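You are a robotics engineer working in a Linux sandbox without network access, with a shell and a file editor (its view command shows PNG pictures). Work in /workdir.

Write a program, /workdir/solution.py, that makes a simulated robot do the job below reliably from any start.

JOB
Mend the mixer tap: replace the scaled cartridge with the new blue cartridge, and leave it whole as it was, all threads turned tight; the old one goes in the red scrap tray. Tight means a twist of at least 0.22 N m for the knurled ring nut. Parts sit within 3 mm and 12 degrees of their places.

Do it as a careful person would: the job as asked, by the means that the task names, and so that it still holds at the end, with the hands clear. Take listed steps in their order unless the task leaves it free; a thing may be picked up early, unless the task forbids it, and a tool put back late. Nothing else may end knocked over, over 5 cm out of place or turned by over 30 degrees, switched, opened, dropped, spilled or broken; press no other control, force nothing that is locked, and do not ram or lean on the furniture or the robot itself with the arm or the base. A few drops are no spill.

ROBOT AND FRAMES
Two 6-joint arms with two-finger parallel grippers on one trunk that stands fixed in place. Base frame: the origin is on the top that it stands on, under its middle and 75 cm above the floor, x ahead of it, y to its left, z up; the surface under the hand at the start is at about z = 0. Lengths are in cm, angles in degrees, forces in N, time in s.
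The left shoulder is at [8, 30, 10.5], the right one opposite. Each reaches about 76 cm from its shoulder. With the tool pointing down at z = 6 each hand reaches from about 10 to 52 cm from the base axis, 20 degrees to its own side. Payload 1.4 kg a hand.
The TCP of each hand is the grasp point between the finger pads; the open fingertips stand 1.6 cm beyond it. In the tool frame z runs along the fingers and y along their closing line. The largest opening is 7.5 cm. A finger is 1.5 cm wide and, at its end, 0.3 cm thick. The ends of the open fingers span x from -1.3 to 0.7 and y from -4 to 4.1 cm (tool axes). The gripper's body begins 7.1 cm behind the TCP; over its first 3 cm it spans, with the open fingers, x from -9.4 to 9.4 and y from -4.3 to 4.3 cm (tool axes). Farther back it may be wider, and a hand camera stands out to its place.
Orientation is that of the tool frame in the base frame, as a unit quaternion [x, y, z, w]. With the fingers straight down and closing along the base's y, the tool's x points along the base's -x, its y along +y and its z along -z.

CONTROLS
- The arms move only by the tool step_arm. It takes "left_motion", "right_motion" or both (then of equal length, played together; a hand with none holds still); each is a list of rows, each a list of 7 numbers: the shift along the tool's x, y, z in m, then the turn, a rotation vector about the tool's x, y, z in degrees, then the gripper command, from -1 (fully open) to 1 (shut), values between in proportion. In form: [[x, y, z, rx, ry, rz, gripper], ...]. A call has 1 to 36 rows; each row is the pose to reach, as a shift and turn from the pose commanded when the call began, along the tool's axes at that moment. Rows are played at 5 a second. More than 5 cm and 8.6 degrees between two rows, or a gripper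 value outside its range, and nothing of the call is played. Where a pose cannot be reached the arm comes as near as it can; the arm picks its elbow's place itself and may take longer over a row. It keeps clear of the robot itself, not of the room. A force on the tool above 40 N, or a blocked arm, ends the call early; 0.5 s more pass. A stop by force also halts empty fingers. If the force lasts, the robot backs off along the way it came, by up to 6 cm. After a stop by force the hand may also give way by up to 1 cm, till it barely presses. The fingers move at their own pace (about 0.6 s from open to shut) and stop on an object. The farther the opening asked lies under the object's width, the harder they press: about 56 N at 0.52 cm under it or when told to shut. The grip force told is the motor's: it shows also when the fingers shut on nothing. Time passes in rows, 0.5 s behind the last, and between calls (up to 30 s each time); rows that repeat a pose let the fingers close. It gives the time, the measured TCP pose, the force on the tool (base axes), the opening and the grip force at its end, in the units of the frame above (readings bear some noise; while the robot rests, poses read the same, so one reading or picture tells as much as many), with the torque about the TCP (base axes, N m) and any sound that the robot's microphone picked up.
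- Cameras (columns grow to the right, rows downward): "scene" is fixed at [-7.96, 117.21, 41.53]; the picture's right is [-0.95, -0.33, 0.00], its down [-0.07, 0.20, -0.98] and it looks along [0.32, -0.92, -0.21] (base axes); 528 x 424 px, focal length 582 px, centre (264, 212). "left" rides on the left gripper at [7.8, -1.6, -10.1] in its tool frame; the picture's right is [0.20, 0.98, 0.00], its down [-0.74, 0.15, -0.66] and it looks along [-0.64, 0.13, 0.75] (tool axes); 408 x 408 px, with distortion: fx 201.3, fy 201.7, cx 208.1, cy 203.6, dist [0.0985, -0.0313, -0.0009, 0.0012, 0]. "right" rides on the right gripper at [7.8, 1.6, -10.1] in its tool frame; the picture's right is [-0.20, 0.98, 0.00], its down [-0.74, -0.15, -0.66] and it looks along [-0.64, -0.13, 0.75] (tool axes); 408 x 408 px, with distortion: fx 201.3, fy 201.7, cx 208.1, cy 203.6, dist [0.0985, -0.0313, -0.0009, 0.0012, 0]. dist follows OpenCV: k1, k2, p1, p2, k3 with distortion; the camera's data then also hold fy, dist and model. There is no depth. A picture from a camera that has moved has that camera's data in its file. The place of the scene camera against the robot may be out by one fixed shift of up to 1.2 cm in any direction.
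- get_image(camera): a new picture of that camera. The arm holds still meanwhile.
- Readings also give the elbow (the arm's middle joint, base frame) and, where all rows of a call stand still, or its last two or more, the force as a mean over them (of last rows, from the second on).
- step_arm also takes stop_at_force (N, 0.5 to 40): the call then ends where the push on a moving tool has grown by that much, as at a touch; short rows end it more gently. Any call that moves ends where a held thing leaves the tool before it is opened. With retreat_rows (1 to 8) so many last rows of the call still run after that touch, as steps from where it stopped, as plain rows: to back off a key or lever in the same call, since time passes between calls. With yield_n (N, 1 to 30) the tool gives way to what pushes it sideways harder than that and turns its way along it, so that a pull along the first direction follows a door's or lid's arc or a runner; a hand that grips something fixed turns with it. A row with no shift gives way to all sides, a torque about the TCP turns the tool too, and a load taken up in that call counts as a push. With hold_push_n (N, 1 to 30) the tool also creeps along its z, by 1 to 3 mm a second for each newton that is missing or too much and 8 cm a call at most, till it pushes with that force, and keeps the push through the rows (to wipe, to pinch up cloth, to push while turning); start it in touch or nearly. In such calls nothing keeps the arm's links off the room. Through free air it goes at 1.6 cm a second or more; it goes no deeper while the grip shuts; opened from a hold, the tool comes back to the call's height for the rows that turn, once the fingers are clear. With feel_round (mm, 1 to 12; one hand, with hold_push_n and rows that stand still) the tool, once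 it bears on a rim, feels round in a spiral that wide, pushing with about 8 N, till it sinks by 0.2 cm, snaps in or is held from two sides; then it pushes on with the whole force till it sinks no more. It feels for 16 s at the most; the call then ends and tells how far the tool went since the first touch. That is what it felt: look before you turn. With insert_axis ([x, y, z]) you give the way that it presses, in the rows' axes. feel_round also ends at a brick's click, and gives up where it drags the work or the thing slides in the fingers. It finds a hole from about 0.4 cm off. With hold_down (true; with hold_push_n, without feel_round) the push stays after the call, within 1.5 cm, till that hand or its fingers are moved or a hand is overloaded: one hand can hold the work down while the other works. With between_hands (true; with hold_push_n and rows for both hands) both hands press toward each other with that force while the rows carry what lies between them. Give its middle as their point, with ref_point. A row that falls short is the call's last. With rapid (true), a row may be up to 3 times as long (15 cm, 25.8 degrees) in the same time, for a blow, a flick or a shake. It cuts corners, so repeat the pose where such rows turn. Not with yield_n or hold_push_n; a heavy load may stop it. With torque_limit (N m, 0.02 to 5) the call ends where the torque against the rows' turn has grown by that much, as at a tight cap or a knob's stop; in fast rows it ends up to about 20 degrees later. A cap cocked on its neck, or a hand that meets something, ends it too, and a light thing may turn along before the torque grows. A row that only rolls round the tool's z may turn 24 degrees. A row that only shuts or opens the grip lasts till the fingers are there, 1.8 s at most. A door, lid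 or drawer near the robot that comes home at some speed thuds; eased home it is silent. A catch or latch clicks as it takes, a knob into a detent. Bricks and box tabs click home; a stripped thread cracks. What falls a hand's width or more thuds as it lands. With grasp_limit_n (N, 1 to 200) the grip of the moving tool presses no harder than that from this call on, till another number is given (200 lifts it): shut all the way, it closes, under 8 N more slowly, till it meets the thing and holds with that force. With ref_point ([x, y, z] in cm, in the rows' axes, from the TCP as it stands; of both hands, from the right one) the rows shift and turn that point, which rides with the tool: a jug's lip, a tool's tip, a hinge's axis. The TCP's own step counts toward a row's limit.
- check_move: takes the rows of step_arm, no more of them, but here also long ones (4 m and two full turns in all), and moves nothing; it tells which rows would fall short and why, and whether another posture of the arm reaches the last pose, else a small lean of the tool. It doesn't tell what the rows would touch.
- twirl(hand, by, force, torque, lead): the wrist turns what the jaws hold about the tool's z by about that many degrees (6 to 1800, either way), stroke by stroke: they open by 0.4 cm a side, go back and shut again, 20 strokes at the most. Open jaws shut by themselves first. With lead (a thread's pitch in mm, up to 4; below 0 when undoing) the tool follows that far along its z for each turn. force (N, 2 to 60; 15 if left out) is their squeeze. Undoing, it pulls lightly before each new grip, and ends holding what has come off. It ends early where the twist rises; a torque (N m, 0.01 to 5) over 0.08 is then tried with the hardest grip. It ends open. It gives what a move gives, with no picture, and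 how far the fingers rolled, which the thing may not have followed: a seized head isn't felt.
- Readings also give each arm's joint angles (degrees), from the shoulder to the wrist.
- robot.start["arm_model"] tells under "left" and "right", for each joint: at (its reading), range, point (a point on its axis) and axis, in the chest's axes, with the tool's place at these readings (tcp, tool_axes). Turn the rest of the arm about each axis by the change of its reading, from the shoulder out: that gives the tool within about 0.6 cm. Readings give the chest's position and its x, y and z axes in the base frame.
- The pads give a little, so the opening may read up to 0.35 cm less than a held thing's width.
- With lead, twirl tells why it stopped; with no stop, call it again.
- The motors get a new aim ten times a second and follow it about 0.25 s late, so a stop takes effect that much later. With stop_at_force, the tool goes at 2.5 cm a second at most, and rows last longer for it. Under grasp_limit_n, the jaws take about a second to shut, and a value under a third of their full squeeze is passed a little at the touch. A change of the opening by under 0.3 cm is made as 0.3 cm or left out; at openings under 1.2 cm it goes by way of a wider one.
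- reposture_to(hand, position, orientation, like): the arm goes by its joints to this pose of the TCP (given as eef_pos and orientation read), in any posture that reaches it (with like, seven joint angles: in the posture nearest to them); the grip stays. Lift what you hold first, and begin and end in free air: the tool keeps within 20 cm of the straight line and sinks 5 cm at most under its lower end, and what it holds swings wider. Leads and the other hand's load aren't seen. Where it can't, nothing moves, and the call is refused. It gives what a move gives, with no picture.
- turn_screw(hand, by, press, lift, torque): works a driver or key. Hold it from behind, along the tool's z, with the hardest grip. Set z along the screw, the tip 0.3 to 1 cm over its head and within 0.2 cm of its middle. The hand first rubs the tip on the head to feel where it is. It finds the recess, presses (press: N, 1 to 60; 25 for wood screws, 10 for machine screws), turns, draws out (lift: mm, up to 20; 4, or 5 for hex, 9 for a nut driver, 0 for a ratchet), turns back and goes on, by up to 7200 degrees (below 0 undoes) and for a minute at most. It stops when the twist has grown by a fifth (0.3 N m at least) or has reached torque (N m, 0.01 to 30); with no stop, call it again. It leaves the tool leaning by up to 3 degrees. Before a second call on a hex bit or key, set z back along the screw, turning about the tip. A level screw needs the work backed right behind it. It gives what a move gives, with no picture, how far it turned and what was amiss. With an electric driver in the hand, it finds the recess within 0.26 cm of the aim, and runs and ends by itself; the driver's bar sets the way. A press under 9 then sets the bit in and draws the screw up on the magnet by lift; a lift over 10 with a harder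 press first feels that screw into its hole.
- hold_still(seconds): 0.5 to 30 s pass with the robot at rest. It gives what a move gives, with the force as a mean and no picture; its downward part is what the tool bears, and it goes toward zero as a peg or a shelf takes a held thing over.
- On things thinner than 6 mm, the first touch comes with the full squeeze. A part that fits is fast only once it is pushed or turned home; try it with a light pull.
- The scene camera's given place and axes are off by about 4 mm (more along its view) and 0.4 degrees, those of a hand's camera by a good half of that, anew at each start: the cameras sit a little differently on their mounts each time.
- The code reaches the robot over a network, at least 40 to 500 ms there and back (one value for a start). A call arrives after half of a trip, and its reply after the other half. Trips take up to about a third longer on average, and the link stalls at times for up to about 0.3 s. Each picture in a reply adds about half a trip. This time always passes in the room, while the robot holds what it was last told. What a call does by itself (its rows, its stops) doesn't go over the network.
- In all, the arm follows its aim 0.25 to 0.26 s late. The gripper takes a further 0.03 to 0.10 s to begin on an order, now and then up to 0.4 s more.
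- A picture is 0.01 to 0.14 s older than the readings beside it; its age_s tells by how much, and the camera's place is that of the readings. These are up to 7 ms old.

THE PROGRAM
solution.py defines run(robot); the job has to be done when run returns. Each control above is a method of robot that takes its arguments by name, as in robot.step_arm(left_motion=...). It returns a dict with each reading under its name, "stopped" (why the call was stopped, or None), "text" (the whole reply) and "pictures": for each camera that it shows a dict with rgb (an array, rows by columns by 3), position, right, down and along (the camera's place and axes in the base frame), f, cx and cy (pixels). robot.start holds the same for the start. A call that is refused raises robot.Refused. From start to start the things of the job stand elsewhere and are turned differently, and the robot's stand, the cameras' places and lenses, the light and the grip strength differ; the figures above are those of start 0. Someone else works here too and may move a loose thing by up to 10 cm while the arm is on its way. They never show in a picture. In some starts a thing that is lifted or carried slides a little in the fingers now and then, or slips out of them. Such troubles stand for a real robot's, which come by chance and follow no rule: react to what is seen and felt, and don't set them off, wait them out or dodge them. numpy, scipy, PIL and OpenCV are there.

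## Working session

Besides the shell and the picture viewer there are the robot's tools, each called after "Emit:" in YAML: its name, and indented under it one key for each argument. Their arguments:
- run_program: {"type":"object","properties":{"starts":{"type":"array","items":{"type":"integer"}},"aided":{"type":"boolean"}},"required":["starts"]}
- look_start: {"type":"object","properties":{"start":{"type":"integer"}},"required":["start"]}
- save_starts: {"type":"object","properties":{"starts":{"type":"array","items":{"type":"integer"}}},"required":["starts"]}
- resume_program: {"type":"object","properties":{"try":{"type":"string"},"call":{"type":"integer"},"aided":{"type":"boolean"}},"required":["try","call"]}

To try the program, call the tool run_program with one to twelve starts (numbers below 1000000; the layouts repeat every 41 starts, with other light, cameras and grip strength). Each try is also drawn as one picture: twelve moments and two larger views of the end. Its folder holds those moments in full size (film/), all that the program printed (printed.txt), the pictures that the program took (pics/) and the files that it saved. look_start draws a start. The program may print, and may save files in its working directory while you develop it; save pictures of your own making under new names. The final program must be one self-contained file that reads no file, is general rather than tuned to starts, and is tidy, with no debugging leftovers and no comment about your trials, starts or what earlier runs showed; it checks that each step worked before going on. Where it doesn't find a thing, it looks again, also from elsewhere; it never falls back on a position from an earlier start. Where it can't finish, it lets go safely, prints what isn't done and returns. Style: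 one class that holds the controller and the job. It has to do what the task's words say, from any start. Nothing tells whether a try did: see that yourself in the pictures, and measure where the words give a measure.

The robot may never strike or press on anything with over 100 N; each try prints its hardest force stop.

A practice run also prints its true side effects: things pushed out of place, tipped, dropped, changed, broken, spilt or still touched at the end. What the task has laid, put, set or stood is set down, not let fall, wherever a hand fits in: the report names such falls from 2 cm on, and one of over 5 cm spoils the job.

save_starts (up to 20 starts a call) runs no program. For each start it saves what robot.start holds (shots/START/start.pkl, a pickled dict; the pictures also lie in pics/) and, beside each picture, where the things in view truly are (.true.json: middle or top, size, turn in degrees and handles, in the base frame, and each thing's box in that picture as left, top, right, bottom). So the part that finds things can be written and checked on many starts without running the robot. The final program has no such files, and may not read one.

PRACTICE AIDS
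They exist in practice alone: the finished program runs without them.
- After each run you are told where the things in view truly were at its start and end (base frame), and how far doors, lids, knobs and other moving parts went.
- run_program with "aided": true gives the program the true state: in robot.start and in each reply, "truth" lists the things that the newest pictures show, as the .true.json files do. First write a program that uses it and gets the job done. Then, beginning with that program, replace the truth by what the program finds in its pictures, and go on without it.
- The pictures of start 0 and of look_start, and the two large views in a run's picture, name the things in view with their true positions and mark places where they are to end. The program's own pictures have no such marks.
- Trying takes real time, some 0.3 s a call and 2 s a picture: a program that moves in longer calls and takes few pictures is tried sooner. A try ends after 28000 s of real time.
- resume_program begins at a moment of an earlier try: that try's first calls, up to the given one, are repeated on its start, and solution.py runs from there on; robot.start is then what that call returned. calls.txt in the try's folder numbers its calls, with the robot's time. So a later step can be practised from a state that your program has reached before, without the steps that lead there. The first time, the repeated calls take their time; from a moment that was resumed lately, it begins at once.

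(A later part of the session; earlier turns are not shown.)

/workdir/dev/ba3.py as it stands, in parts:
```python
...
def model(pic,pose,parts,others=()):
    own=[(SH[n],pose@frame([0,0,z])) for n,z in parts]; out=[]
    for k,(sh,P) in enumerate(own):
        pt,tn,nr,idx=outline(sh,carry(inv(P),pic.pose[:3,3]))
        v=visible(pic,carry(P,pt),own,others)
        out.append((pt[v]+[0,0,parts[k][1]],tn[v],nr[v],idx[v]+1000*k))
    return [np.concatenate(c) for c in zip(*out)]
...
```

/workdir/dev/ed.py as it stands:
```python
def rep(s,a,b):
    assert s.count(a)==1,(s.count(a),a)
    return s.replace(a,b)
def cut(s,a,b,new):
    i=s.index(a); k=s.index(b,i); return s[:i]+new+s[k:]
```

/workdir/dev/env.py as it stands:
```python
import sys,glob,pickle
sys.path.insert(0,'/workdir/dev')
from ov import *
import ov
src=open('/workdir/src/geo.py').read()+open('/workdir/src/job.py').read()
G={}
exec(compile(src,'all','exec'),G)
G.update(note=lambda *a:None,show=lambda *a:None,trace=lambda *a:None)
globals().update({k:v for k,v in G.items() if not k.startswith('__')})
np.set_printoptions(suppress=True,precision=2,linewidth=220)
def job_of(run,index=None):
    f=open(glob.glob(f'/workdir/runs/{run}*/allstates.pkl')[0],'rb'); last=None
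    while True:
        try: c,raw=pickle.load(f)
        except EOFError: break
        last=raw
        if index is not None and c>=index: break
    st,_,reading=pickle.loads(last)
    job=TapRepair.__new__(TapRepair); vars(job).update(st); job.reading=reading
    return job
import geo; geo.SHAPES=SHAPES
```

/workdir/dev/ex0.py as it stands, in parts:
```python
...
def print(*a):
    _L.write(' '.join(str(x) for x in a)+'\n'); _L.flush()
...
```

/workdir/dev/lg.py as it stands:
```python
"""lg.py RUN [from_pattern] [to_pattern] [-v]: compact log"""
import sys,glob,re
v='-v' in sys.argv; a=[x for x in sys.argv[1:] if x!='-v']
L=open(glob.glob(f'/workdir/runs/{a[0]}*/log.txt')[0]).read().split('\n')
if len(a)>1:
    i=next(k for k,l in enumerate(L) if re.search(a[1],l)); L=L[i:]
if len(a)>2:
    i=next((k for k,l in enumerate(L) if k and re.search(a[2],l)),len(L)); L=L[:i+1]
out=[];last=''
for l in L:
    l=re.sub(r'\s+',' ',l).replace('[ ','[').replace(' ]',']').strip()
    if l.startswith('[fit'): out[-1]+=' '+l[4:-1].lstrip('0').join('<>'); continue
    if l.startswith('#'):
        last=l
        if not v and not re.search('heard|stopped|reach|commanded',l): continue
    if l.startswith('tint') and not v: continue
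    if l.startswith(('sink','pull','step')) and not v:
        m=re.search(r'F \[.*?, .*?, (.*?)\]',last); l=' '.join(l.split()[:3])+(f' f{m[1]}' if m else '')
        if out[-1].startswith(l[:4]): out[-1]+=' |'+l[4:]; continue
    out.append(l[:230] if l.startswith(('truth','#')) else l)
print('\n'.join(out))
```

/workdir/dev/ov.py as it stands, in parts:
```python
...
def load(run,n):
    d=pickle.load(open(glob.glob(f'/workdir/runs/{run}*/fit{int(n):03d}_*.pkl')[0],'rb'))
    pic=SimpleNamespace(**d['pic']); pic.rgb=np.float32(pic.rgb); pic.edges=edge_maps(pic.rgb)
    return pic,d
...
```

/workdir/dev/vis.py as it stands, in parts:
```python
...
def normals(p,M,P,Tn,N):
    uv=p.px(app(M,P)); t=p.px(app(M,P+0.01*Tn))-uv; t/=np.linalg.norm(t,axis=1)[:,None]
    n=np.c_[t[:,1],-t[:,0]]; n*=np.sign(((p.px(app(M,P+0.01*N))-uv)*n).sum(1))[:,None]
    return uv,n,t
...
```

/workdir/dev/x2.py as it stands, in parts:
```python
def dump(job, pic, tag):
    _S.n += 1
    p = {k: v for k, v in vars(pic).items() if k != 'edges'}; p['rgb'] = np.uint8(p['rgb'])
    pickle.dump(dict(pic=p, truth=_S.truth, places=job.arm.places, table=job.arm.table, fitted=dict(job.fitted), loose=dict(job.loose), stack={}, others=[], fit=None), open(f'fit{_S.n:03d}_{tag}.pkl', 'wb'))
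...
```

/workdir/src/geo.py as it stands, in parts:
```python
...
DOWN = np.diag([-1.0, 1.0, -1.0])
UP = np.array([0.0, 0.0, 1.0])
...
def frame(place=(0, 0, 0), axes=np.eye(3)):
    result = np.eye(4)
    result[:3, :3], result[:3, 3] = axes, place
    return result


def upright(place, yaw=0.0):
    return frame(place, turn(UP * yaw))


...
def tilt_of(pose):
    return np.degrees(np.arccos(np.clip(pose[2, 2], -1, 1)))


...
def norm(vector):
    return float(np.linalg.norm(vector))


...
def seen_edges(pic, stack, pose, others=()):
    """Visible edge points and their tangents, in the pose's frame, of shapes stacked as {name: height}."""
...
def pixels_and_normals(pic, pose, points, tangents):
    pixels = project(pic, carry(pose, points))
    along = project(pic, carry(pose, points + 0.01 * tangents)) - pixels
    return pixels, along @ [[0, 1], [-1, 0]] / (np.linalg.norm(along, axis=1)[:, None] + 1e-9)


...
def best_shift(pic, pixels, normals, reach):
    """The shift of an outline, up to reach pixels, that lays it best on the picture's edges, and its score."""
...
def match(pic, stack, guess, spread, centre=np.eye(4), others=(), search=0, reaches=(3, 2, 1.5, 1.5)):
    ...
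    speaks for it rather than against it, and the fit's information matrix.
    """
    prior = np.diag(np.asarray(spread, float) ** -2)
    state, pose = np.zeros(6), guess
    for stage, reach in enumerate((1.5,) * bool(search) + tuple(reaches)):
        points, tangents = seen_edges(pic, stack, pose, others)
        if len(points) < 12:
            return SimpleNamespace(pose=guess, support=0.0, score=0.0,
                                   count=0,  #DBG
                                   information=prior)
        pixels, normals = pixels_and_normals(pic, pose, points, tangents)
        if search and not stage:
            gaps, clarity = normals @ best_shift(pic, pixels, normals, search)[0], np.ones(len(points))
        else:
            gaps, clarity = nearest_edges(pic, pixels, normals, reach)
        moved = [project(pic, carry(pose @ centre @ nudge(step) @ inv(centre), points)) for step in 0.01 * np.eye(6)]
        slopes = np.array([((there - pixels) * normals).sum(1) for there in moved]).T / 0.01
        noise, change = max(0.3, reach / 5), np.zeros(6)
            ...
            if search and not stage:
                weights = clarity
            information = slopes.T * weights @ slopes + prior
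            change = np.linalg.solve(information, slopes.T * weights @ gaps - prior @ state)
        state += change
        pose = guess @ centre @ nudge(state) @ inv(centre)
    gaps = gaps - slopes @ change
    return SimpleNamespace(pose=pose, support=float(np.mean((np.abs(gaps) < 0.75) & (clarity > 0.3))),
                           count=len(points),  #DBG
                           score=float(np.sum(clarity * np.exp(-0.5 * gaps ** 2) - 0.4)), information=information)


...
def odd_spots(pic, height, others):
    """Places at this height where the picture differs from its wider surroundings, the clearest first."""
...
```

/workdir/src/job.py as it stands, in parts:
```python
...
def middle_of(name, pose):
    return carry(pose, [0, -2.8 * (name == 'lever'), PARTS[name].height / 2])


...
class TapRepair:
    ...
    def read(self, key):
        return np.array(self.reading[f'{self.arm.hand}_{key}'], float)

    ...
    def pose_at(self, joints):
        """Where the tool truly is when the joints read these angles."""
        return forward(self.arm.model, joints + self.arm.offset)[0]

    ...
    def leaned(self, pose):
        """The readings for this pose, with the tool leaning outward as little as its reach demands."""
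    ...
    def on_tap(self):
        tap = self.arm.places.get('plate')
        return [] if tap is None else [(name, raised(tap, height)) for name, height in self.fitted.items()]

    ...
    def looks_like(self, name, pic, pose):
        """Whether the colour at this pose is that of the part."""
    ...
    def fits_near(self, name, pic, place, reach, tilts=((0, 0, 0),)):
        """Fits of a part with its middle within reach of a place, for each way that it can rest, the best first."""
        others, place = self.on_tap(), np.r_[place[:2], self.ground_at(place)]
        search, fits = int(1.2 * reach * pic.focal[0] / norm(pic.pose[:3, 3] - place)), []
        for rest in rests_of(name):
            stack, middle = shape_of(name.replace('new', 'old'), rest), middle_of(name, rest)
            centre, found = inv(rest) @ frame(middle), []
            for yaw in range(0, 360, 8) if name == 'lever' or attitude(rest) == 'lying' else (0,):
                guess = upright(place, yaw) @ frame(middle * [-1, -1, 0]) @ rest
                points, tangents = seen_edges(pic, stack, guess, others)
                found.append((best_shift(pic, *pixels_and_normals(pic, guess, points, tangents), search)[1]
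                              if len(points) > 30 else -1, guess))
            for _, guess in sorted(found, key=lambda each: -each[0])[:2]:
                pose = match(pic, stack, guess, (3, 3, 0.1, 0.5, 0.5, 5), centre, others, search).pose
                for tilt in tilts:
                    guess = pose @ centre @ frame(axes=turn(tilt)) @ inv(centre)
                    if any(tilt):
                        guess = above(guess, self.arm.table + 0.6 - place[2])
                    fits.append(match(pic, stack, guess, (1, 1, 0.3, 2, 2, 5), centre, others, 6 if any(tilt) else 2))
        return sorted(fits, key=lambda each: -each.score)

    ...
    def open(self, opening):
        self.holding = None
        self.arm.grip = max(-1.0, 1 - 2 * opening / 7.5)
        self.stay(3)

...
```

```bash
cd /workdir/runs && grep -B3 -A3 'left the tool' */log.txt | cut -c1-330 | grep -v -E 'tint|fit0' | head -40; cd ../dev;  python3 lg.py 021_start48 '===== 1' '===== 2' | grep -v hypothesis | cut -c1-260 | head -50
```

```text
017_start1/log.txt-    #56 t99.8 n2 l [34.09 12.4  13.57] err [-0.07 -0.1  -0.13] [0.1 0.2 0.2] F [4.7, -2.3, 1.4] T [0.0, 0.07, 0.03] w 4.78 0.20  
017_start1/log.txt-    #57 t100.8 n2 l [34.09 12.4  13.57] err [-0.05 -0.09 -0.13] [0.1 0.2 0.2] F [-1.2, 0.6, -2.1] T [-0.04, 0.05, 0.0] w 4.78 0.00  
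017_start1/log.txt-    #58 t101.9 n2 l [34.09 12.4  13.57] err [ 0.03  0.03 -0.08] [ 0.2  0.1 -0.3] F [5.0, -3.1, 1.7] T [0.01, 0.02, 0.06] w 4.78 0.00  
017_start1/log.txt:    #59 t103.9 n7 l [34.09 12.4  13.57] err [-0.04  0.02 -0.03] [-0.   0.  -0.4] F [0.0, -0.2, -0.7] T [-0.01, -0.01, 0.0] w 2.64 13.50 stopped in row 3 (left hand): the held thing left the tool; the commanded pose is now the measured one ['stopped in row 3 (left hand): the held thing left the tool; the comman
017_start1/log.txt-    #60 t106.1 n8 l [34.06 12.42 15.04] err [ 0.09 -0.11  0.08] [-0.4 -0.4 -0. ] F [-2.1, 2.0, 0.2] T [-0.01, -0.01, -0.02] w 2.62 13.40  
017_start1/log.txt-    #61 t108.2 n7 l [34.06 12.42 17.81] err [ 0.03 -0.09 -0.25] [ 0.1  0.2 -0.2] F [1.4, 0.0, -2.7] T [-0.03, -0.04, -0.04] w 2.62 13.40  
017_start1/log.txt-      truth colla.ring [35.8, 13.0, 15.2] y-106 t2
--
017_start3/log.txt-spot for lever 6.89 [32.71 33.17  1.88]
017_start3/log.txt:    #49 t89.3 n17 l [32.69 33.16  5.59] err [-0.13  0.06  1.77] [0.3 0.2 0.4] F [-0.5, 0.3, -0.3] T [0.02, 0.0, -0.03] w 0.00 45.00 stopped in row 15 (left hand): the held thing left the tool; the commanded pose is now the measured one ['heard: thud', 'stopped in row 15 (left hand): the held thing left the too
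017_start3/log.txt-TROUBLE the lever slipped out of the fingers play
017_start3/log.txt-    #50 t94.9 n25 l [32.56 33.21 18.  ] err [ 0.07  0.03 -0.05] [ 0.1 -0.2  0.2] F [-5.6, -0.6, -3.2] T [-0.01, -0.05, 0.02] w 0.00 45.00  
017_start3/log.txt-    #51 t95.9 n2 l [32.63 33.25 18.  ] err [-0.02 -0.01 -0.05] [0. 0. 0.] F [-5.0, 0.3, -3.8] T [-0.01, -0.05, -0.01] w 0.00 45.00  
--
018_start2/log.txt-track plate [-0.02 -0.1   0.01  0.04 -0.04 -0.03] support 0.82 165
018_start2/log.txt:    #35 t71.7 n17 l [31.36 39.9  20.  ] err [  3.2  -23.85  -1.71] [ -0.3   1.6 -41.5] F [1.3, 0.1, 1.5] T [0.0, -0.01, 0.02] w 0.00 37.50 stopped in row 4 (left hand): the held thing left the tool; the commanded pose is now the measured one ['head pan, tilt: [-4.0, 59.6]', 'stopped in row 4 (left hand): the h
018_start2/log.txt-TROUBLE the lever slipped out of the fingers play
018_start2/log.txt-    #36 t72.9 n2 l [34.56 16.05 18.29] err [ 0.   -0.01  0.  ] [-0.  0.  0.] F [1.9, -0.4, 0.2] T [0.0, -0.03, -0.01] w 0.00 37.50  ['head pan, tilt: [-4.0, 59.6]']
018_start2/log.txt-    #37 t74.1 n2 l [34.56 16.04 18.29] err [ 0. -0.  0.] [0. 0. 0.] F [0.6, -0.3, 1.1] T [0.02, 0.02, 0.0] w 0.00 38.00  ['head pan, tilt: [-4.0, 59.6]']
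--
018_start6/log.txt-track plate [ 0.04  0.01 -0.05  0.06 -0.03 -0.02] support 0.71 386
018_start6/log.txt-    #54 t105.0 n2 l [35.75 14.1  13.39] err [-0.06 -0.    0.05] [ 0.2  0.5 -0.1] F [1.5, -1.0, 1.6] T [0.0, 0.06, -0.02] w 4.79 0.00  
018_start6/log.txt:    #55 t107.4 n7 l [35.75 14.1  13.39] err [ 0.06 -0.03 -0.06] [0.1 0.4 0.5] F [-0.9, -0.3, 0.0] T [-0.01, -0.02, -0.02] w 2.56 8.90 stopped in row 3 (left hand): the held thing left the tool; the commanded pose is now the measured one ['stopped in row 3 (left hand): the held thing left the tool; the commande
018_start6/log.txt-    #56 t110.0 n9 l [35.81 14.06 14.83] err [ 0.03 -0.02 -0.03] [ 0.  -0.2  0. ] F [-5.1, 2.3, -2.5] T [-0.02, -0.04, 0.0] w 2.56 9.10  
018_start6/log.txt-    #57 t112.2 n7 l [35.81 14.06 17.6 ] err [ 0.06  0.06 -0.33] [0.5 0.4 0.2] F [0.5, -1.7, -2.5] T [0.05, -0.05, 0.02] w 2.56 8.80  
018_start6/log.txt-      truth colla.ring [35.8, 14.1, 15.2] y-112 t4
--
021_start42/log.txt-      truth dome.cove [37.4, 19.5, 3.7] y-93 t0
021_start42/log.txt-held dome [-0.06 -0.01  0.01  0.01 -1.26 -0.06] support 0.74 86
021_start42/log.txt:    #149 t368.8 n24 l [25.28 41.35 20.  ] err [ 10.61 -22.7   -2.1 ] [ -6.9   1.8 -15.6] F [-5.6, 1.4, -2.7] T [-0.06, -0.02, -0.04] w 1.08 0.10 stopped in row 10 (left hand): the held thing left the tool; the commanded pose is now the measured one ['heard: thud', 'stopped in row 10 (left hand): the held thin
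021_start42/log.txt-TROUBLE the dome slipped out of the fingers ['remove', 'put_by', 'free_spot', 'view', 'travel', 'play', 'lose_hold']
021_start42/log.txt-    #150 t369.9 n2 l [35.89 18.65 18.  ] err [-0.03  0.   -0.05] [ 0.1  0.  -0. ] F [-5.7, 1.2, -3.1] T [-0.07, -0.03, -0.04] w 0.00 23.40  
021_start42/log.txt-    #151 t371.0 n2 l [35.86 18.65 18.  ] err [ 0.   -0.   -0.05] [ 0.  0. -0.] F [-7.3, 1.6, -3.5] T [-0.03, -0.03, -0.03] w 0.00 22.90  
--
021_start46/log.txt-    #510 t1398.6 n2 r [24.33  6.96 11.93] err [-0.41 -1.38  0.17] [-3.1  0.7  0.1] F [-0.2, -10.1, 26.9] T [0.66, -0.2, -0.08] w 4.03 17.30  ['stops so far: 1, the hardest at 40 N']
021_start46/log.txt-    #511 t1399.9 n2 r [24.33  6.96 11.93] err [-0.42 -1.42  0.12] [-3.5  0.9 -0.1] F [-1.3, -9.4, 27.2] T [0.68, -0.25, -0.07] w 4.03 17.40  ['stops so far: 1, the hardest at 40 N']
021_start46/log.txt-    #512 t1401.1 n2 r [24.33  6.96 11.93] err [-0.48 -1.52  0.01] [-3.8  0.9  0. ] F [0.8, -6.2, 29.4] T [0.54, -0.16, -0.07] w 4.03 17.20  ['stops so far: 1, the hardest at 40 N']
021_start46/log.txt:    #513 t1403.0 n7 r [24.33  6.96 11.93] err [-1.02 -4.05  0.06] [-9.9  2.3 -0.3] F [-1.5, -6.7, -0.2] T [0.14, 0.05, 0.0] w 0.00 44.70 stopped in row 3 (right hand): the held thing left the tool; the commanded pose is now the measured one ['stops so far: 1, the hardest at 40 N', 'stopped in row 3 (right han
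021_start46/log.txt-    #514 t1405.5 n4 r [23.31  2.91 11.99] err [ 0.05 -0.09  0.06] [-0.1 -0.2 -0. ] F [1.2, -0.8, 0.4] T [-0.01, 0.01, 0.0] w 3.60 0.00  ['stops so far: 1, the hardest at 40 N']
021_start46/log.txt-TROUBLE the fingers missed the old cartridge ['scrap', 'grasp', 'take_hold', 'close']
===== 1 remove ['lever'] call 27 cpu 22.18
GRASP lever [-0. -0.2 1.86 4.71 -4.71 89.91]
track plate [0. 0.04 -0.05 -0.07 0.04 -0.04] support 0.77 312 <15>
track plate [0.05 0.03 0.02 0.03 0.06 -0.07] support 0.76 315 <16>
#36 t95.7 n11 l [37.09 14.48 16.22] err [0.19 -0.1 -0.03] [-0.3 -0.6 -0.1] F [-5.0, 4.3, -4.7] T [-0.06, -0.06, -0.05] w 3.67 58.30 ['heard: pop']
truth mixer.leve [34.7, 14.5, 16.3] y-99 t2
held lever [-0. -0.01 -0.04 0.01 -0.08 0.47] support 0.82 106 <17>
track plate [-0.03 -0.01 -0.01 -0.07 0.1 0.07] support 0.79 199 <18>
DROP lever [37.76, 17.02, 18.16]
TROUBLE the lever slipped out of the fingers ['remove', 'put_by', 'free_spot', 'view', 'travel', 'play', 'lose_hold']
truth mixer.leve [14.9, 21.8, 1.2] y50 t180; scale.cart [37.1, 14.2, 10.1] y-99 t0
search lever [37.6 17.44 0.16] 19 [(array([35.36, -3.07, 1.69]), 18, 0.54), (array([31.32, 31.93, 1.76]), 16, 0.62), (array([27.75, -0.42, 1.71]), 13, 0.66)] <19> <20> <21> <22>
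search lever [37.95 7.62 0.] 12 [(array([28.3 , -15.72, 1.37]), 16, 0.86), (array([36.3 , -2.99, 1.73]), 13, 0.53), (array([33.28, -12.03, 1.74]), 13, 0.52)] <26>
search lever [44.85 26.59 0.] 13 [(array([41.75, 11.78, 2.75]), 14, 0.77), (array([35.56, 16.48, 2.46]), 9, 0.79), (array([35.37, 33.66, 1.73]), 9, 0.5)] <27> <28> <29> <30>
search lever [30.9 27.81 0.] 20 [(array([34.88, 34.18, 2.9]), 24, 0.57), (array([38.25, 35.2 , 1.69]), 24, 0.71), (array([29.29, 29.59, 1.7]), 23, 0.55)] <31> <32> <33> <34>
search lever [25.15 13.92 0.] 24 [(array([22.08, -7. , 1.72]), 28, 0.61), (array([35.05, 33.58, 1.68]), 28, 0.68), (array([21.66, -5.33, 1.71]), 26, 0.56)] <38> <39> <40> <41>
search lever [20. 29.99 0.] 24 [(array([14.7 , 22.03, 1.21]), 37, 0.76), (array([41.17, 41.03, 2.77]), 18, 0.8), (array([13.07, 30.2 , 1.7]), 14, 0.48)] <42>
TROUBLE a place is out of reach ['remove', 'put_by', 'find_part', 'examine', 'view', 'travel', 'leaned']
search lever [37.6 17.44 0.16] 20 [(array([50.6 , 11.89, 1.71]), 21, 0.56), (array([31.44, 32.12, 1.78]), 17, 0.68), (array([36.6 , -9.97, 1.72]), 14, 0.8)] <43>
search lever [37.95 7.62 0.] 12 [(array([36.24, -2.42, 1.75]), 17, 0.62), (array([28.68, -15.48, 1.37]), 16, 0.86), (array([37.1 , -5.27, 1.69]), 13, 0.53)] <44>
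search lever [44.85 26.59 0.] 11 [(array([39.25, 35.15, 1.77]), 17, 0.45), (array([36.86, 34.17, 1.82]), 13, 0.52), (array([39.71, 12.81, 2.49]), 11, 0.79)] <45>
search lever [30.9 27.81 0.] 21 [(array([33.17, 31.02, 1.7]), 28, 0.66), (array([35.05, 31.76, 2.8]), 28, 0.65), (array([28.94, 29.56, 1.72]), 22, 0.53)] <46> <47> <48> <49>
search lever [25.15 13.92 0.] 24 [(array([22.05, -6.97, 1.7]), 30, 0.64), (array([21.62, -5.3 , 1.73]), 23, 0.53), (array([21.35, -11.37, 1.72]), 18, 0.49)] <56>
search lever [20. 29.99 0.] 24 [(array([14.72, 22.03, 1.24]), 38, 0.78), (array([6.46, 39.15, 1.71]), 17, 0.6), (array([6.71, 36.92, 1.73]), 17, 0.52)] <57>
TROUBLE a place is out of reach ['remove', 'put_by', 'find_part', 'examine', 'view', 'travel', 'leaned']
search lever [37.6 17.44 0.16] 20 [(array([50.57, 11.76, 1.73]), 19, 0.57), (array([35.5 , -2.88, 1.7]), 19, 0.48), (array([36.69, -10.47, 1.72]), 14, 0.68)] <58>
search lever [37.95 7.62 0.] 13 [(array([28.84, -15.46, 1.37]), 16, 0.82), (array([33.4 , -11.9 , 1.73]), 14, 0.56), (array([33.4 , -11.86, 1.75]), 14, 0.52)] <59>
search lever [44.85 26.59 0.] 11 [(array([41.71, 11.75, 2.79]), 12, 0.73), (array([36.49, 17.36, 2.44]), 10, 0.79), (array([38.48, 34.79, 1.72]), 8, 0.44)] <60> <61> <62> <63>
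search lever [30.9 27.81 0.] 21 [(array([52.01, 35.26, 1.68]), 31, 0.71), (array([36.3 , 32.49, 2.8]), 27, 0.62), (array([32.51, 30.95, 1.72]), 25, 0.58)] <64> <65> <66> <67>
search lever [25.15 13.92 0.] 24 [(array([22.02, -7.09, 1.71]), 26, 0.6), (array([21.59, -5.38, 1.73]), 23, 0.56), (array([36.16, 33.95, 1.61]), 22, 0.66)] <74>
search lever [20. 29.99 0.] 23 [(array([14.71, 22.07, 1.23]), 36, 0.77), (array([12.91, 33.39, 1.72]), 18, 0.5), (array([40.86, 41.15, 2.85]), 12, 0.83)] <75>
TROUBLE a place is out of reach ['remove', 'put_by', 'find_part', 'examine', 'view', 'travel', 'leaned']
search lever [37.6 17.44 0.16] 19 [(array([35.55, -2.85, 1.73]), 20, 0.53), (array([32.17, 32.37, 1.77]), 15, 0.58), (array([38.54, 34.95, 1.8]), 14, 0.46)] <76> <77> <78> <79>
search lever [37.95 7.62 0.] 12 [(array([29.31, -15.4 , 1.38]), 16, 0.87), (array([33.55, -11.9 , 1.73]), 15, 0.51), (array([33.54, -11.92, 1.72]), 15, 0.53)] <80>
search lever [44.85 26.59 0.] 11 [(array([39.21, 35.15, 1.76]), 19, 0.53), (array([41.76, 11.76, 2.82]), 12, 0.73), (array([39.73, 12.76, 2.47]), 10, 0.71)] <81> <82> <83> <84>
search lever [30.9 27.81 0.] 22 [(array([25.91, 30.52, 1.74]), 28, 0.57), (array([33.94, 31.49, 2.84]), 27, 0.62), (array([37.21, 34.8 , 2.81]), 24, 0.73)] <85> <86> <87> <88>
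search lever [25.15 13.92 0.] 24 [(array([21.56, -5.39, 1.73]), 20, 0.49), (array([21.56, -5.4 , 1.72]), 20, 0.48), (array([21.5 , -12.12, 1.75]), 17, 0.5)] <95> <96> <97> <98>
search lever [20. 29.99 0.] 24 [(array([14.76, 22.01, 1.23]), 40, 0.77), (array([13.07, 32.69, 1.66]), 16, 0.48), (array([42.39, 37.81, 1.27]), 13, 0.89)] <99>
TROUBLE a place is out of reach ['remove', 'put_by', 'find_part', 'examine', 'view', 'travel', 'leaned']
search lever [37.6 17.44 0.16] 17 [(array([26.73, -0.63, 1.73]), 13, 0.76), (array([38.47, 34.91, 1.83]), 13, 0.43), (array([30.8 , 22.6 , 2.84]), 13, 0.69)] <100> <101> <102> <103>
search lever [37.95 7.62 0.] 14 [(array([28.27, -15.62, 1.37]), 16, 0.86), (array([36.2 , -2.51, 1.71]), 15, 0.59), (array([33.44, -11.88, 1.7]), 14, 0.49)] <104>
search lever [44.85 26.59 0.] 9 [(array([38.34, 34.76, 1.74]), 13, 0.47), (array([41.76, 11.65, 2.75]), 13, 0.69), (array([41.76, 11.65, 2.77]), 12, 0.69)] <105> <106> <107> <108>
search lever [30.9 27.81 0.] 22 [(array([33.18, 31.22, 2.8]), 28, 0.62), (array([35.09, 31.99, 2.81]), 27, 0.63), (array([39.55, 42.88, 1.6]), 21, 0.79)] <109> <110> <111> <112>
search lever [25.15 13.92 0.] 24 [(array([35.31, 33.54, 2.7]), 26, 0.59), (array([21.69, -5.32, 1.74]), 24, 0.53), (array([21.68, -5.32, 1.73]), 24, 0.54)] <119> <120> <121> <122>
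search lever [20. 29.99 0.] 24 [(array([14.73, 22. , 1.25]), 38, 0.75), (array([12.89, 32.82, 1.71]), 16, 0.48), (array([8.11, 40.3 , 1.78]), 11, 0.63)] <123>
TROUBLE a place is out of reach ['remove', 'put_by', 'find_part', 'examine', 'view', 'travel', 'leaned']
===== 2 remove ['collar'] call 268 cpu 719.92
```

```bash
cd /workdir/dev && python3 lg.py 021_start48 '===== 7' 'END' | grep -v hypothesis | grep -E 'DROP|TROUBLE|=====|examined|search|clearest|GRASP|spot|held|truth' | cut -c1-230 | head -50; cat > t6.py <<'EOF'
from env import *
job=job_of('021_start48',100)
arm=job.arm; print(arm.hand,arm.base,arm.model.range)
def lean(r,z,az):
    pose=upright(arm.base+UP*z,0)@frame([r,0,0])@upright([0,0,0],az)@frame(axes=DOWN)
    try: j=job.leaned(pose)
    except RuntimeError: return '  -'
    return '%3.0f'%(180-tilt_of(job.pose_at(j)))
for az in (0,70,-70,110):
    print('az',az)
    for z in (2,5,8,10,12.5,15,18,22):
        print('%4.1f'%z,*[lean(r,z,az) for r in (5,6,7,8,9,10,11,12,13,14,15,16,18,20)])
EOF
python3 t6.py
```

```text
===== 7 refit ['new cartridge'] call 738 cpu 873.64
GRASP new cartridge [-0. -0.2 5.16 4.71 -4.71 89.91]
spot new cartridge [38.2 39.49 1.1] -68.76 tilt 0.10 moved [0.05 -0.03 0.05] support 0.86 175 <228>
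spot new cartridge [38.23 39.35 1.13] -68.86 tilt 0.07 moved [0.02 -0.13 0.04] support 0.81 175 <229>
truth blue.cart [38.5, 39.0, 6.0] y-69 t1
held new cartridge [-0.03 0.02 -0.02 0.31 0.35 -0.49] support 0.81 133 <230>
DROP new cartridge [40.68, 27.98, 17.79]
TROUBLE the new cartridge slipped out of the fingers ['refit', 'p', 'put_on', 'travel', 'play', 'lose_hold']
truth blue.cart [45.6, 23.7, 1.1] y52 t90
search new cartridge [40.38 28.33 0.16] 15 [(array([45.49, 24.17, 1.32]), 41, 0.77), (array([45.48, 24.17, 1.33]), 41, 0.77), (array([48.8 , 29.79, 1.53]), 19, 0.52)] <231> <232> <233> <234>
examined new cartridge [45.38 24.21 1.45] tilt 88.97 yaw -5.57 score 145.84 <235>
clearest 114.01 [46.13 23.64 0.22] -36.99 [-0.59 0. 2.02 0. -30. 0.]
GRASP new cartridge [-0.66 0.4 3.78 -32.49 -115.48 -19.15]
spot new cartridge [42.59 26.31 1.57] -5.74 tilt 89.23 moved [-0.07 0.06 0.18] support 0.72 120 <236>
spot new cartridge [42.63 26.37 1.54] -6.11 tilt 88.92 moved [0.04 0.05 -0.03] support 0.57 111 <237>
TROUBLE the fingers missed the new cartridge ['refit', 'put_by', 'gather', 'pick_up', 'grasp', 'take_hold', 'close']
truth blue.cart [45.6, 23.8, 1.1] y53 t90
search new cartridge [42.63 26.37 1.54] 13 [(array([45.48, 24.39, 1.32]), 44, 0.77), (array([45.49, 24.39, 1.31]), 44, 0.75), (array([35.78, 16.31, 2.51]), 8, 0.63)] <238> <239> <240> <241>
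examined new cartridge [45.33 24.39 1.28] tilt 92.74 yaw -20.14 score 138.51 <242>
clearest 108.98 [46.1 23.85 -0.01] -35.13 [-0.59 0. 2.02 0. -30. 0.]
GRASP new cartridge [-0.71 0.19 3.73 -16.04 -121.91 -8.76]
spot new cartridge [42.79 26.12 1.56] -21.22 tilt 91.40 moved [0.24 -0.23 0.12] support 0.73 116 <243>
spot new cartridge [42.81 26.05 1.56] -21.46 tilt 90.99 moved [0.02 -0.07 -0.] support 0.81 103 <244>
truth blue.cart [44.9, 23.6, 2.7] y53 t91
held new cartridge [0.27 0.01 -0.09 0.01 0.07 0.25] support 0.80 87 <245>
clearest 17.02 [4.05 57.92 0.16] 159.00 [0.51 0. 2.1 0. 36. 0.]
truth blue.cart [5.6, 57.2, 3.3] y-111 t92
held new cartridge [-0.01 0.02 0.04 -0.02 0.13 -0.26] support 0.78 87 <246>
truth blue.cart [5.6, 57.6, 1.1] y-113 t90
spot new cartridge [7.93 56.49 1.81] 174.17 tilt 90.12 moved [-0.08 -0.02 -0.03] support 0.75 114 <247>
GRASP new cartridge [-0.82 0.22 4.86 -7.17 -53.8 -14.03]
spot new cartridge [8.4 56.04 1.61] 174.27 tilt 89.88 moved [0.46 -0.45 -0.18] support 0.66 151 <248>
spot new cartridge [8.4 56.05 1.51] 173.92 tilt 89.92 moved [0.01 0.01 -0.12] support 0.70 142 <249>
spot new cartridge [8.38 56.16 1.49] 174.49 tilt 89.95 moved [-0.03 0.11 -0.02] support 0.61 140 <250>
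truth blue.cart [5.0, 58.2, 5.9] y-166 t4
truth blue.cart [4.6, 58.3, 3.5] y-167 t1
truth blue.cart [4.7, 58.3, 3.4] y-167 t0
search new cartridge [3.73 58.47 0.56] 4 [(array([4.01, 58.15, 3.6]), 71, 0.85), (array([11.22, 69.21, 3.57]), -12, 0.0), (array([8.79, 75.45, 3.61]), -18, 0.35)] <251> <252> <253> <254>
examined new cartridge [4.2 58.18 3.8] tilt 1.51 yaw 10.51 score 184.40 <255>
clearest 0.29 [4.22 58.17 0.39] 10.51 [-0. -0.1 5.15 0. 0. 90.]
GRASP new cartridge [-0.02 -0.09 5.15 -1.65 -0.32 89.99]
spot new cartridge [3.99 58.18 0.41] 15.25 tilt 1.54 moved [-0.13 -0.03 0.02] support 0.80 178 <256>
spot new cartridge [3.99 58.23 0.39] 17.62 tilt 1.64 moved [0.01 0.05 -0.02] support 0.76 174 <257>
truth blue.cart [4.6, 58.3, 5.3] y-166 t0
held new cartridge [-0.03 0.01 -0.05 0.42 -0.01 -0.58] support 0.68 130 <258>
truth blue.cart [27.1, 41.2, 18.3] y115 t9
clearest -6.22 [27.69 34.03 1.26] -78.92 [-0.01 -0.07 5.12 -1.4 0.14 89.48]
truth blue.cart [27.7, 33.8, 7.4] y97 t1
held new cartridge [-0.03 0.02 0.02 0.11 0.29 0.] support 0.74 129 <260>
truth blue.cart [27.9, 33.6, 4.5] y96 t0
left [ 6.   29.99  0.  ] [[-148.  173.]
 [ -88.  118.]
 [   2.  175.]
 [ -88.   88.]
 [   2.  178.]
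 [-118.  118.]]
az 0
 2.0   0   0   0   0   0   0   0   0   0   0   0   0   0   0
 5.0   0   0   0   0   0   0   0   0   0   0   0   0   0   0
 8.0   0   0   0   0   0   0   0   0   0   0   0   0   0   0
10.0   0   0   0   0   0   0   0   0   0   0   0   0   0   0
12.5  22   9   1   0   0   0   0   0   0   0   0   0   0   0
15.0  36  26  20  14   8   4   2   0   0   0   0   0   0   0
18.0  44  38  32  26  22  18  16  12  10   8   7   6   4   3
22.0  52  46  42  38  36  32  30  26  24  22  20  18  16  14
az 70
 2.0   0   0   0   0   0   0   0   0   0   0   0   0   0   0
 5.0   0   0   0   0   0   0   0   0   0   0   0   0   0   0
 8.0   0   0   0   0   0   0   0   0   0   0   0   0   0   0
10.0   -   0   0   0   0   0   0   0   0   0   0   0   0   0
12.5   -   -   -   8   2   0   0   0   0   0   0   0   0   0
15.0   -   -   -   -   -  12   8   5   2   0   0   0   0   0
18.0   -   -   -   -   -   -  24  18  14  12  10   8   5   4
22.0   -   -   -   -   -   -   -   -  30  26  22  20  18  16
az -70
 2.0   0   0   0   0   0   0   0   0   0   0   0   0   0   0
 5.0   0   0   0   0   0   0   0   0   0   0   0   0   0   0
 8.0   0   0   0   0   0   0   0   0   0   0   0   0   0   0
10.0   -   0   0   0   0   0   0   0   0   0   0   0   0   0
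12.5   -   -   -   8   2   0   0   0   0   0   0   0   0   0
15.0   -   -   -   -   -  12   8   5   2   0   0   0   0   0
18.0   -   -   -   -   -   -  24  18  14  12  10   8   5   4
22.0   -   -   -   -   -   -   -   -  30  26  22  20  18  16
az 110
 2.0   0   0   0   0   0   0   0   0   0   0   0   0   0   0
 5.0   0   0   0   0   0   0   0   0   0   0   0   0   0   0
 8.0   -   -   0   0   0   0   0   0   0   0   0   0   0   0
10.0   -   -   -   -   0   0   0   0   0   0   0   0   0   0
12.5   -   -   -   -   -  14   5   1   0   0   0   0   0   0
15.0   -   -   -   -   -   -   -  14   9   6   4   2   0   0
18.0   -   -   -   -   -   -   -   -  22  18  14  12   8   6
22.0   -   -   -   -   -   -   -   -   -   -  28  24  20  16
```

```bash
cd /workdir/dev && python3 lg.py 021_start48 '===== 7' 'END' | grep -v hypothesis | tail -n +62 | cut -c1-230 | head -50
```

```text
sink 1.20 1.31 f1.9 | 0.90 0.91 f1.9 | 0.60 0.64 f1.2 | 0.30 0.23 f0.2 | -0.00 -0.05 f1.8 | -0.30 -0.25 f7.8 | -0.60 -0.30 f15.1
truth blue.cart [27.9, 33.6, 4.5] y96 t0
spot new cartridge [27.51 33.88 1.11] -79.16 tilt 0.17 moved [-0.08 -0.14 0.09] support 0.82 175 <261>
GRASP new cartridge [-0. -0.2 5.16 4.71 -4.71 89.91]
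spot new cartridge [27.58 33.9 1.09] -80.35 tilt 0.20 moved [0.06 0.01 -0.02] support 0.80 176 <262>
spot new cartridge [27.58 34.03 1.11] -82.44 tilt 0.03 moved [-0. 0.14 0.02] support 0.73 176 <263>
truth blue.cart [28.1, 33.8, 6.4] y96 t1
held new cartridge [-0.09 0.02 -0. 0.22 0.45 -1.13] support 0.75 129 <264>
truth blue.cart [37.4, 14.2, 15.2] y80 t0
held new cartridge [-0.03 0.01 0.02 -0.08 0.61 -0.26] support 0.61 128 <265>
track plate [0. 0.02 -0. -0.03 0.04 0.1] support 0.91 255 <266>
truth blue.cart [37.4, 14.2, 14.7] y80 t0
held new cartridge [-0.01 -0. 0.02 -0.14 0.18 -0.27] support 0.62 128 <267>
track plate [0.15 -0.01 0.04 0.05 0.01 -0.2] support 0.88 248 <268>
aim [-0.14 -0.1 -0.16 -0.77 0.15 0.05]
sink 4.24 4.24 f1.9 | 3.94 3.93 f3.0 | 3.64 3.72 f2.8 | 3.34 3.32 f3.0 | 3.04 3.12 f3.3 | 2.74 2.72 f1.2 | 2.44 2.52 f5.4 | 2.14 2.26 f5.4 | 1.84 1.93 f5.5 | 1.54 1.57 f5.8 | 1.24 1.30 f5.0 | 0.94 1.06 f5.8 | 0.64 0.86 f5.1 | 0.34
landed new cartridge 0.29 [0. 0. 0.]
truth blue.cart [37.5, 13.9, 14.9] y83 t1
held new cartridge [-0.4 0.09 1.03 0.1 -0.42 -7.27] support 0.75 132 <269>
TROUBLE the new cartridge does not sit right in the fingers ['refit', 'p', 'put_on', 'aim']
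truth blue.cart [27.2, 41.3, 18.5] y118 t2
track board [0.2 0. -0.11 0.01 0.05 -0.18] support 0.87 139 <270>
unknown thing at [35. 40. 2.26]
unknown thing at [32. 49. 2.26]
unknown thing at [40. 40. 2.26]
unknown thing at [31. 53. 2.26]
unknown thing at [36. 45. 2.26]
unknown thing at [26. 51. 2.26]
clearest -6.37 [28.66 34.23 1.26] -70.45 [0.05 -0.87 6.07 5.59 -4.85 80.94]
truth blue.cart [28.2, 33.6, 8.4] y99 t0
held new cartridge [-0.01 0.01 0. -0.16 0.07 -0.43] support 0.73 133 <271>
sink 1.20 1.27 f2.4 | 0.90 0.95 f3.2 | 0.60 0.60 f1.3 | 0.30 0.30 f2.1 | -0.00 -0.03 f1.6 | -0.30 -0.27 f0.9 | -0.60 -0.59 f2.4 | -0.90 -0.79 f1.3 | -1.20 -1.10 f2.9
TROUBLE the new cartridge does not come to rest where it should ['refit', 'put_by', 'set_down', 'touch_down']
truth blue.cart [27.3, 41.4, 18.2] y118 t2
track board [-0.02 -0.04 -0.07 -0.03 0.1 0.16] support 0.99 135 <272>
unknown thing at [35. 40. 2.26]
unknown thing at [40. 40. 2.26]
unknown thing at [32. 49. 2.26]
unknown thing at [31. 53. 2.26]
unknown thing at [36. 45. 2.26]
unknown thing at [26. 51. 2.26]
clearest -6.37 [28.63 34.24 1.26] -69.96 [0.06 -0.89 6.06 5.52 -5. 80.5]
truth blue.cart [28.2, 33.7, 8.3] y99 t0
held new cartridge [-0.01 -0. 0. -0.04 0.03 -0.04] support 0.72 133 <273>
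sink 1.20 1.20 f2.1 | 0.90 0.89 f1.7 | 0.60 0.60 f1.7 | 0.54 0.46 f2.1 | 0.24 0.19 f1.6 | -0.06 -0.10 f1.0 | -0.36 -0.44 f1.4 | -0.66 -0.63 f1.2 | -0.96 -0.93 f2.4
TROUBLE the new cartridge does not come to rest where it should ['refit', 'put_by', 'set_down', 'touch_down']
truth blue.cart [27.1, 41.5, 18.2] y118 t2
track board [0.01 0.04 -0.11 -0.04 0.08 -0.03] support 0.91 135 <274>
unknown thing at [35. 40. 2.26]
unknown thing at [31. 48. 2.26]
```

```bash
cd /workdir/dev && python3 ov.py 021_start48 4 3 50 252r 253r 254r 255 256r 257r 262r 264r
```

```text
(no output)
```

View /tmp/a.png

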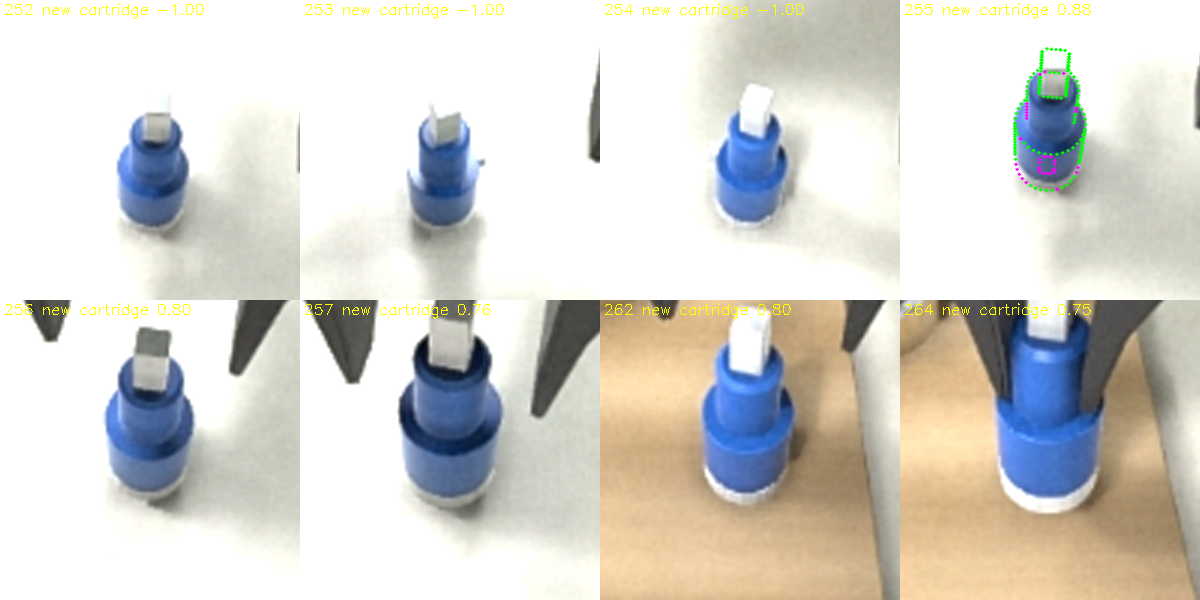

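```bash
cd /workdir && python3 - <<'EOF'
import sys; sys.path.insert(0,'/workdir/dev')
from ed import *
g=open('/workdir/src/geo.py').read()
g=rep(g,"""                                   count=0,  #DBG
""","""                                   count=0, low=0.0,  #DBG
""")
g=rep(g,"""                           count=len(points),  #DBG
""","""                           count=len(points), low=2 * np.linalg.eigvalsh(normals.T * (clarity * np.exp(-0.5 * gaps ** 2) - 0.4) @ normals)[0],  #DBG
""")
open('/workdir/src/geo.py','w').write(g)
EOF
nproc; cat > dev/rec2.py <<'EOF'
from env import *
from multiprocessing import Pool
import os,re
cv2.setNumThreads(1)
NAMES={'mixer lever':'lever','red collar ring':'collar','dome cover':'dome','knurled ring nut':'nut','scaled cartridge':'old cartridge','blue cartridge':'new cartridge'}
def one(arg):
    run,n,names=arg
    pic,d=load(run,n)
    job=job_of(run,d.get('call'))
    if 'places' in d: job.arm=job.arms['left']; job.arm.places=d['places']; job.fitted=d['fitted']; job.arm.table=d['table']
    truth={NAMES[t['name']]:t for t in d['truth'] or [] if t['name'] in NAMES}
    out=[]
    spots=odd_spots(pic,job.arm.table+1.8,job.on_tap())
    spots=[p for p in spots if 8<p[0]<48 and norm(p[:2])>11 and norm(p[:2]-[6,-30])>22 and norm(p[:2]-[6,30])>7][:24]
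    for name in names:
        if name in job.fitted: continue
        for p in spots:
            fits=job.fits_near(name,pic,p,3.5 if name=='lever' else 2.5)
            for f in fits:
                m=middle_of(name,f.pose)
                near=[k for k,t in truth.items() if norm(m[:2]-t['centre'][:2])<(2.6 if k==name else 3.5)]
                ok=name in near and abs(tilt_of(f.pose)-truth[name]['tilt'])<30 or name in near and name=='collar' and truth[name]['tilt']>150 and tilt_of(f.pose)<30
                out.append((run,n,name,m,'T' if ok else 'W' if name in near else 'O' if near else 'F',f.score,f.low,f.support,job.looks_like(name,pic,f.pose),tilt_of(f.pose),norm(pic.pose[:3,3]-m)))
        if name in truth: out.append((run,n,name,np.array(truth[name]['centre']),'G',0,0,0,True,truth[name]['tilt'],norm(pic.pose[:3,3]-truth[name]['centre'])))
    return out
if __name__=='__main__':
    args=[]
    ALL=list(NAMES.values())
    for run in ('019_start41','019_start43','019_start45','019_start47'):
        for f in sorted(glob.glob(f'/workdir/runs/{run}/fit*_clo.pkl')): args.append((run,int(f.split('fit')[-1][:3]),ALL))
    for run in ('021_start42','021_start44','021_start46','021_start48'):
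        fs=sorted(glob.glob(f'/workdir/runs/{run}/fit*_sea.pkl'))[:14]
        for f in fs: args.append((run,int(f.split('fit')[-1][:3]),ALL))
    print(len(args))
    with Pool(os.cpu_count()) as P: R=sum(P.map(one,args,1),[])
    pickle.dump(R,open('/tmp/rec2.pkl','wb'))
EOF
cd dev && time OMP_NUM_THREADS=1 timeout 570 python3 rec2.py
```

```text
2
72
real	9m30.009s
user	0m0.433s
sys	0m0.035s
```

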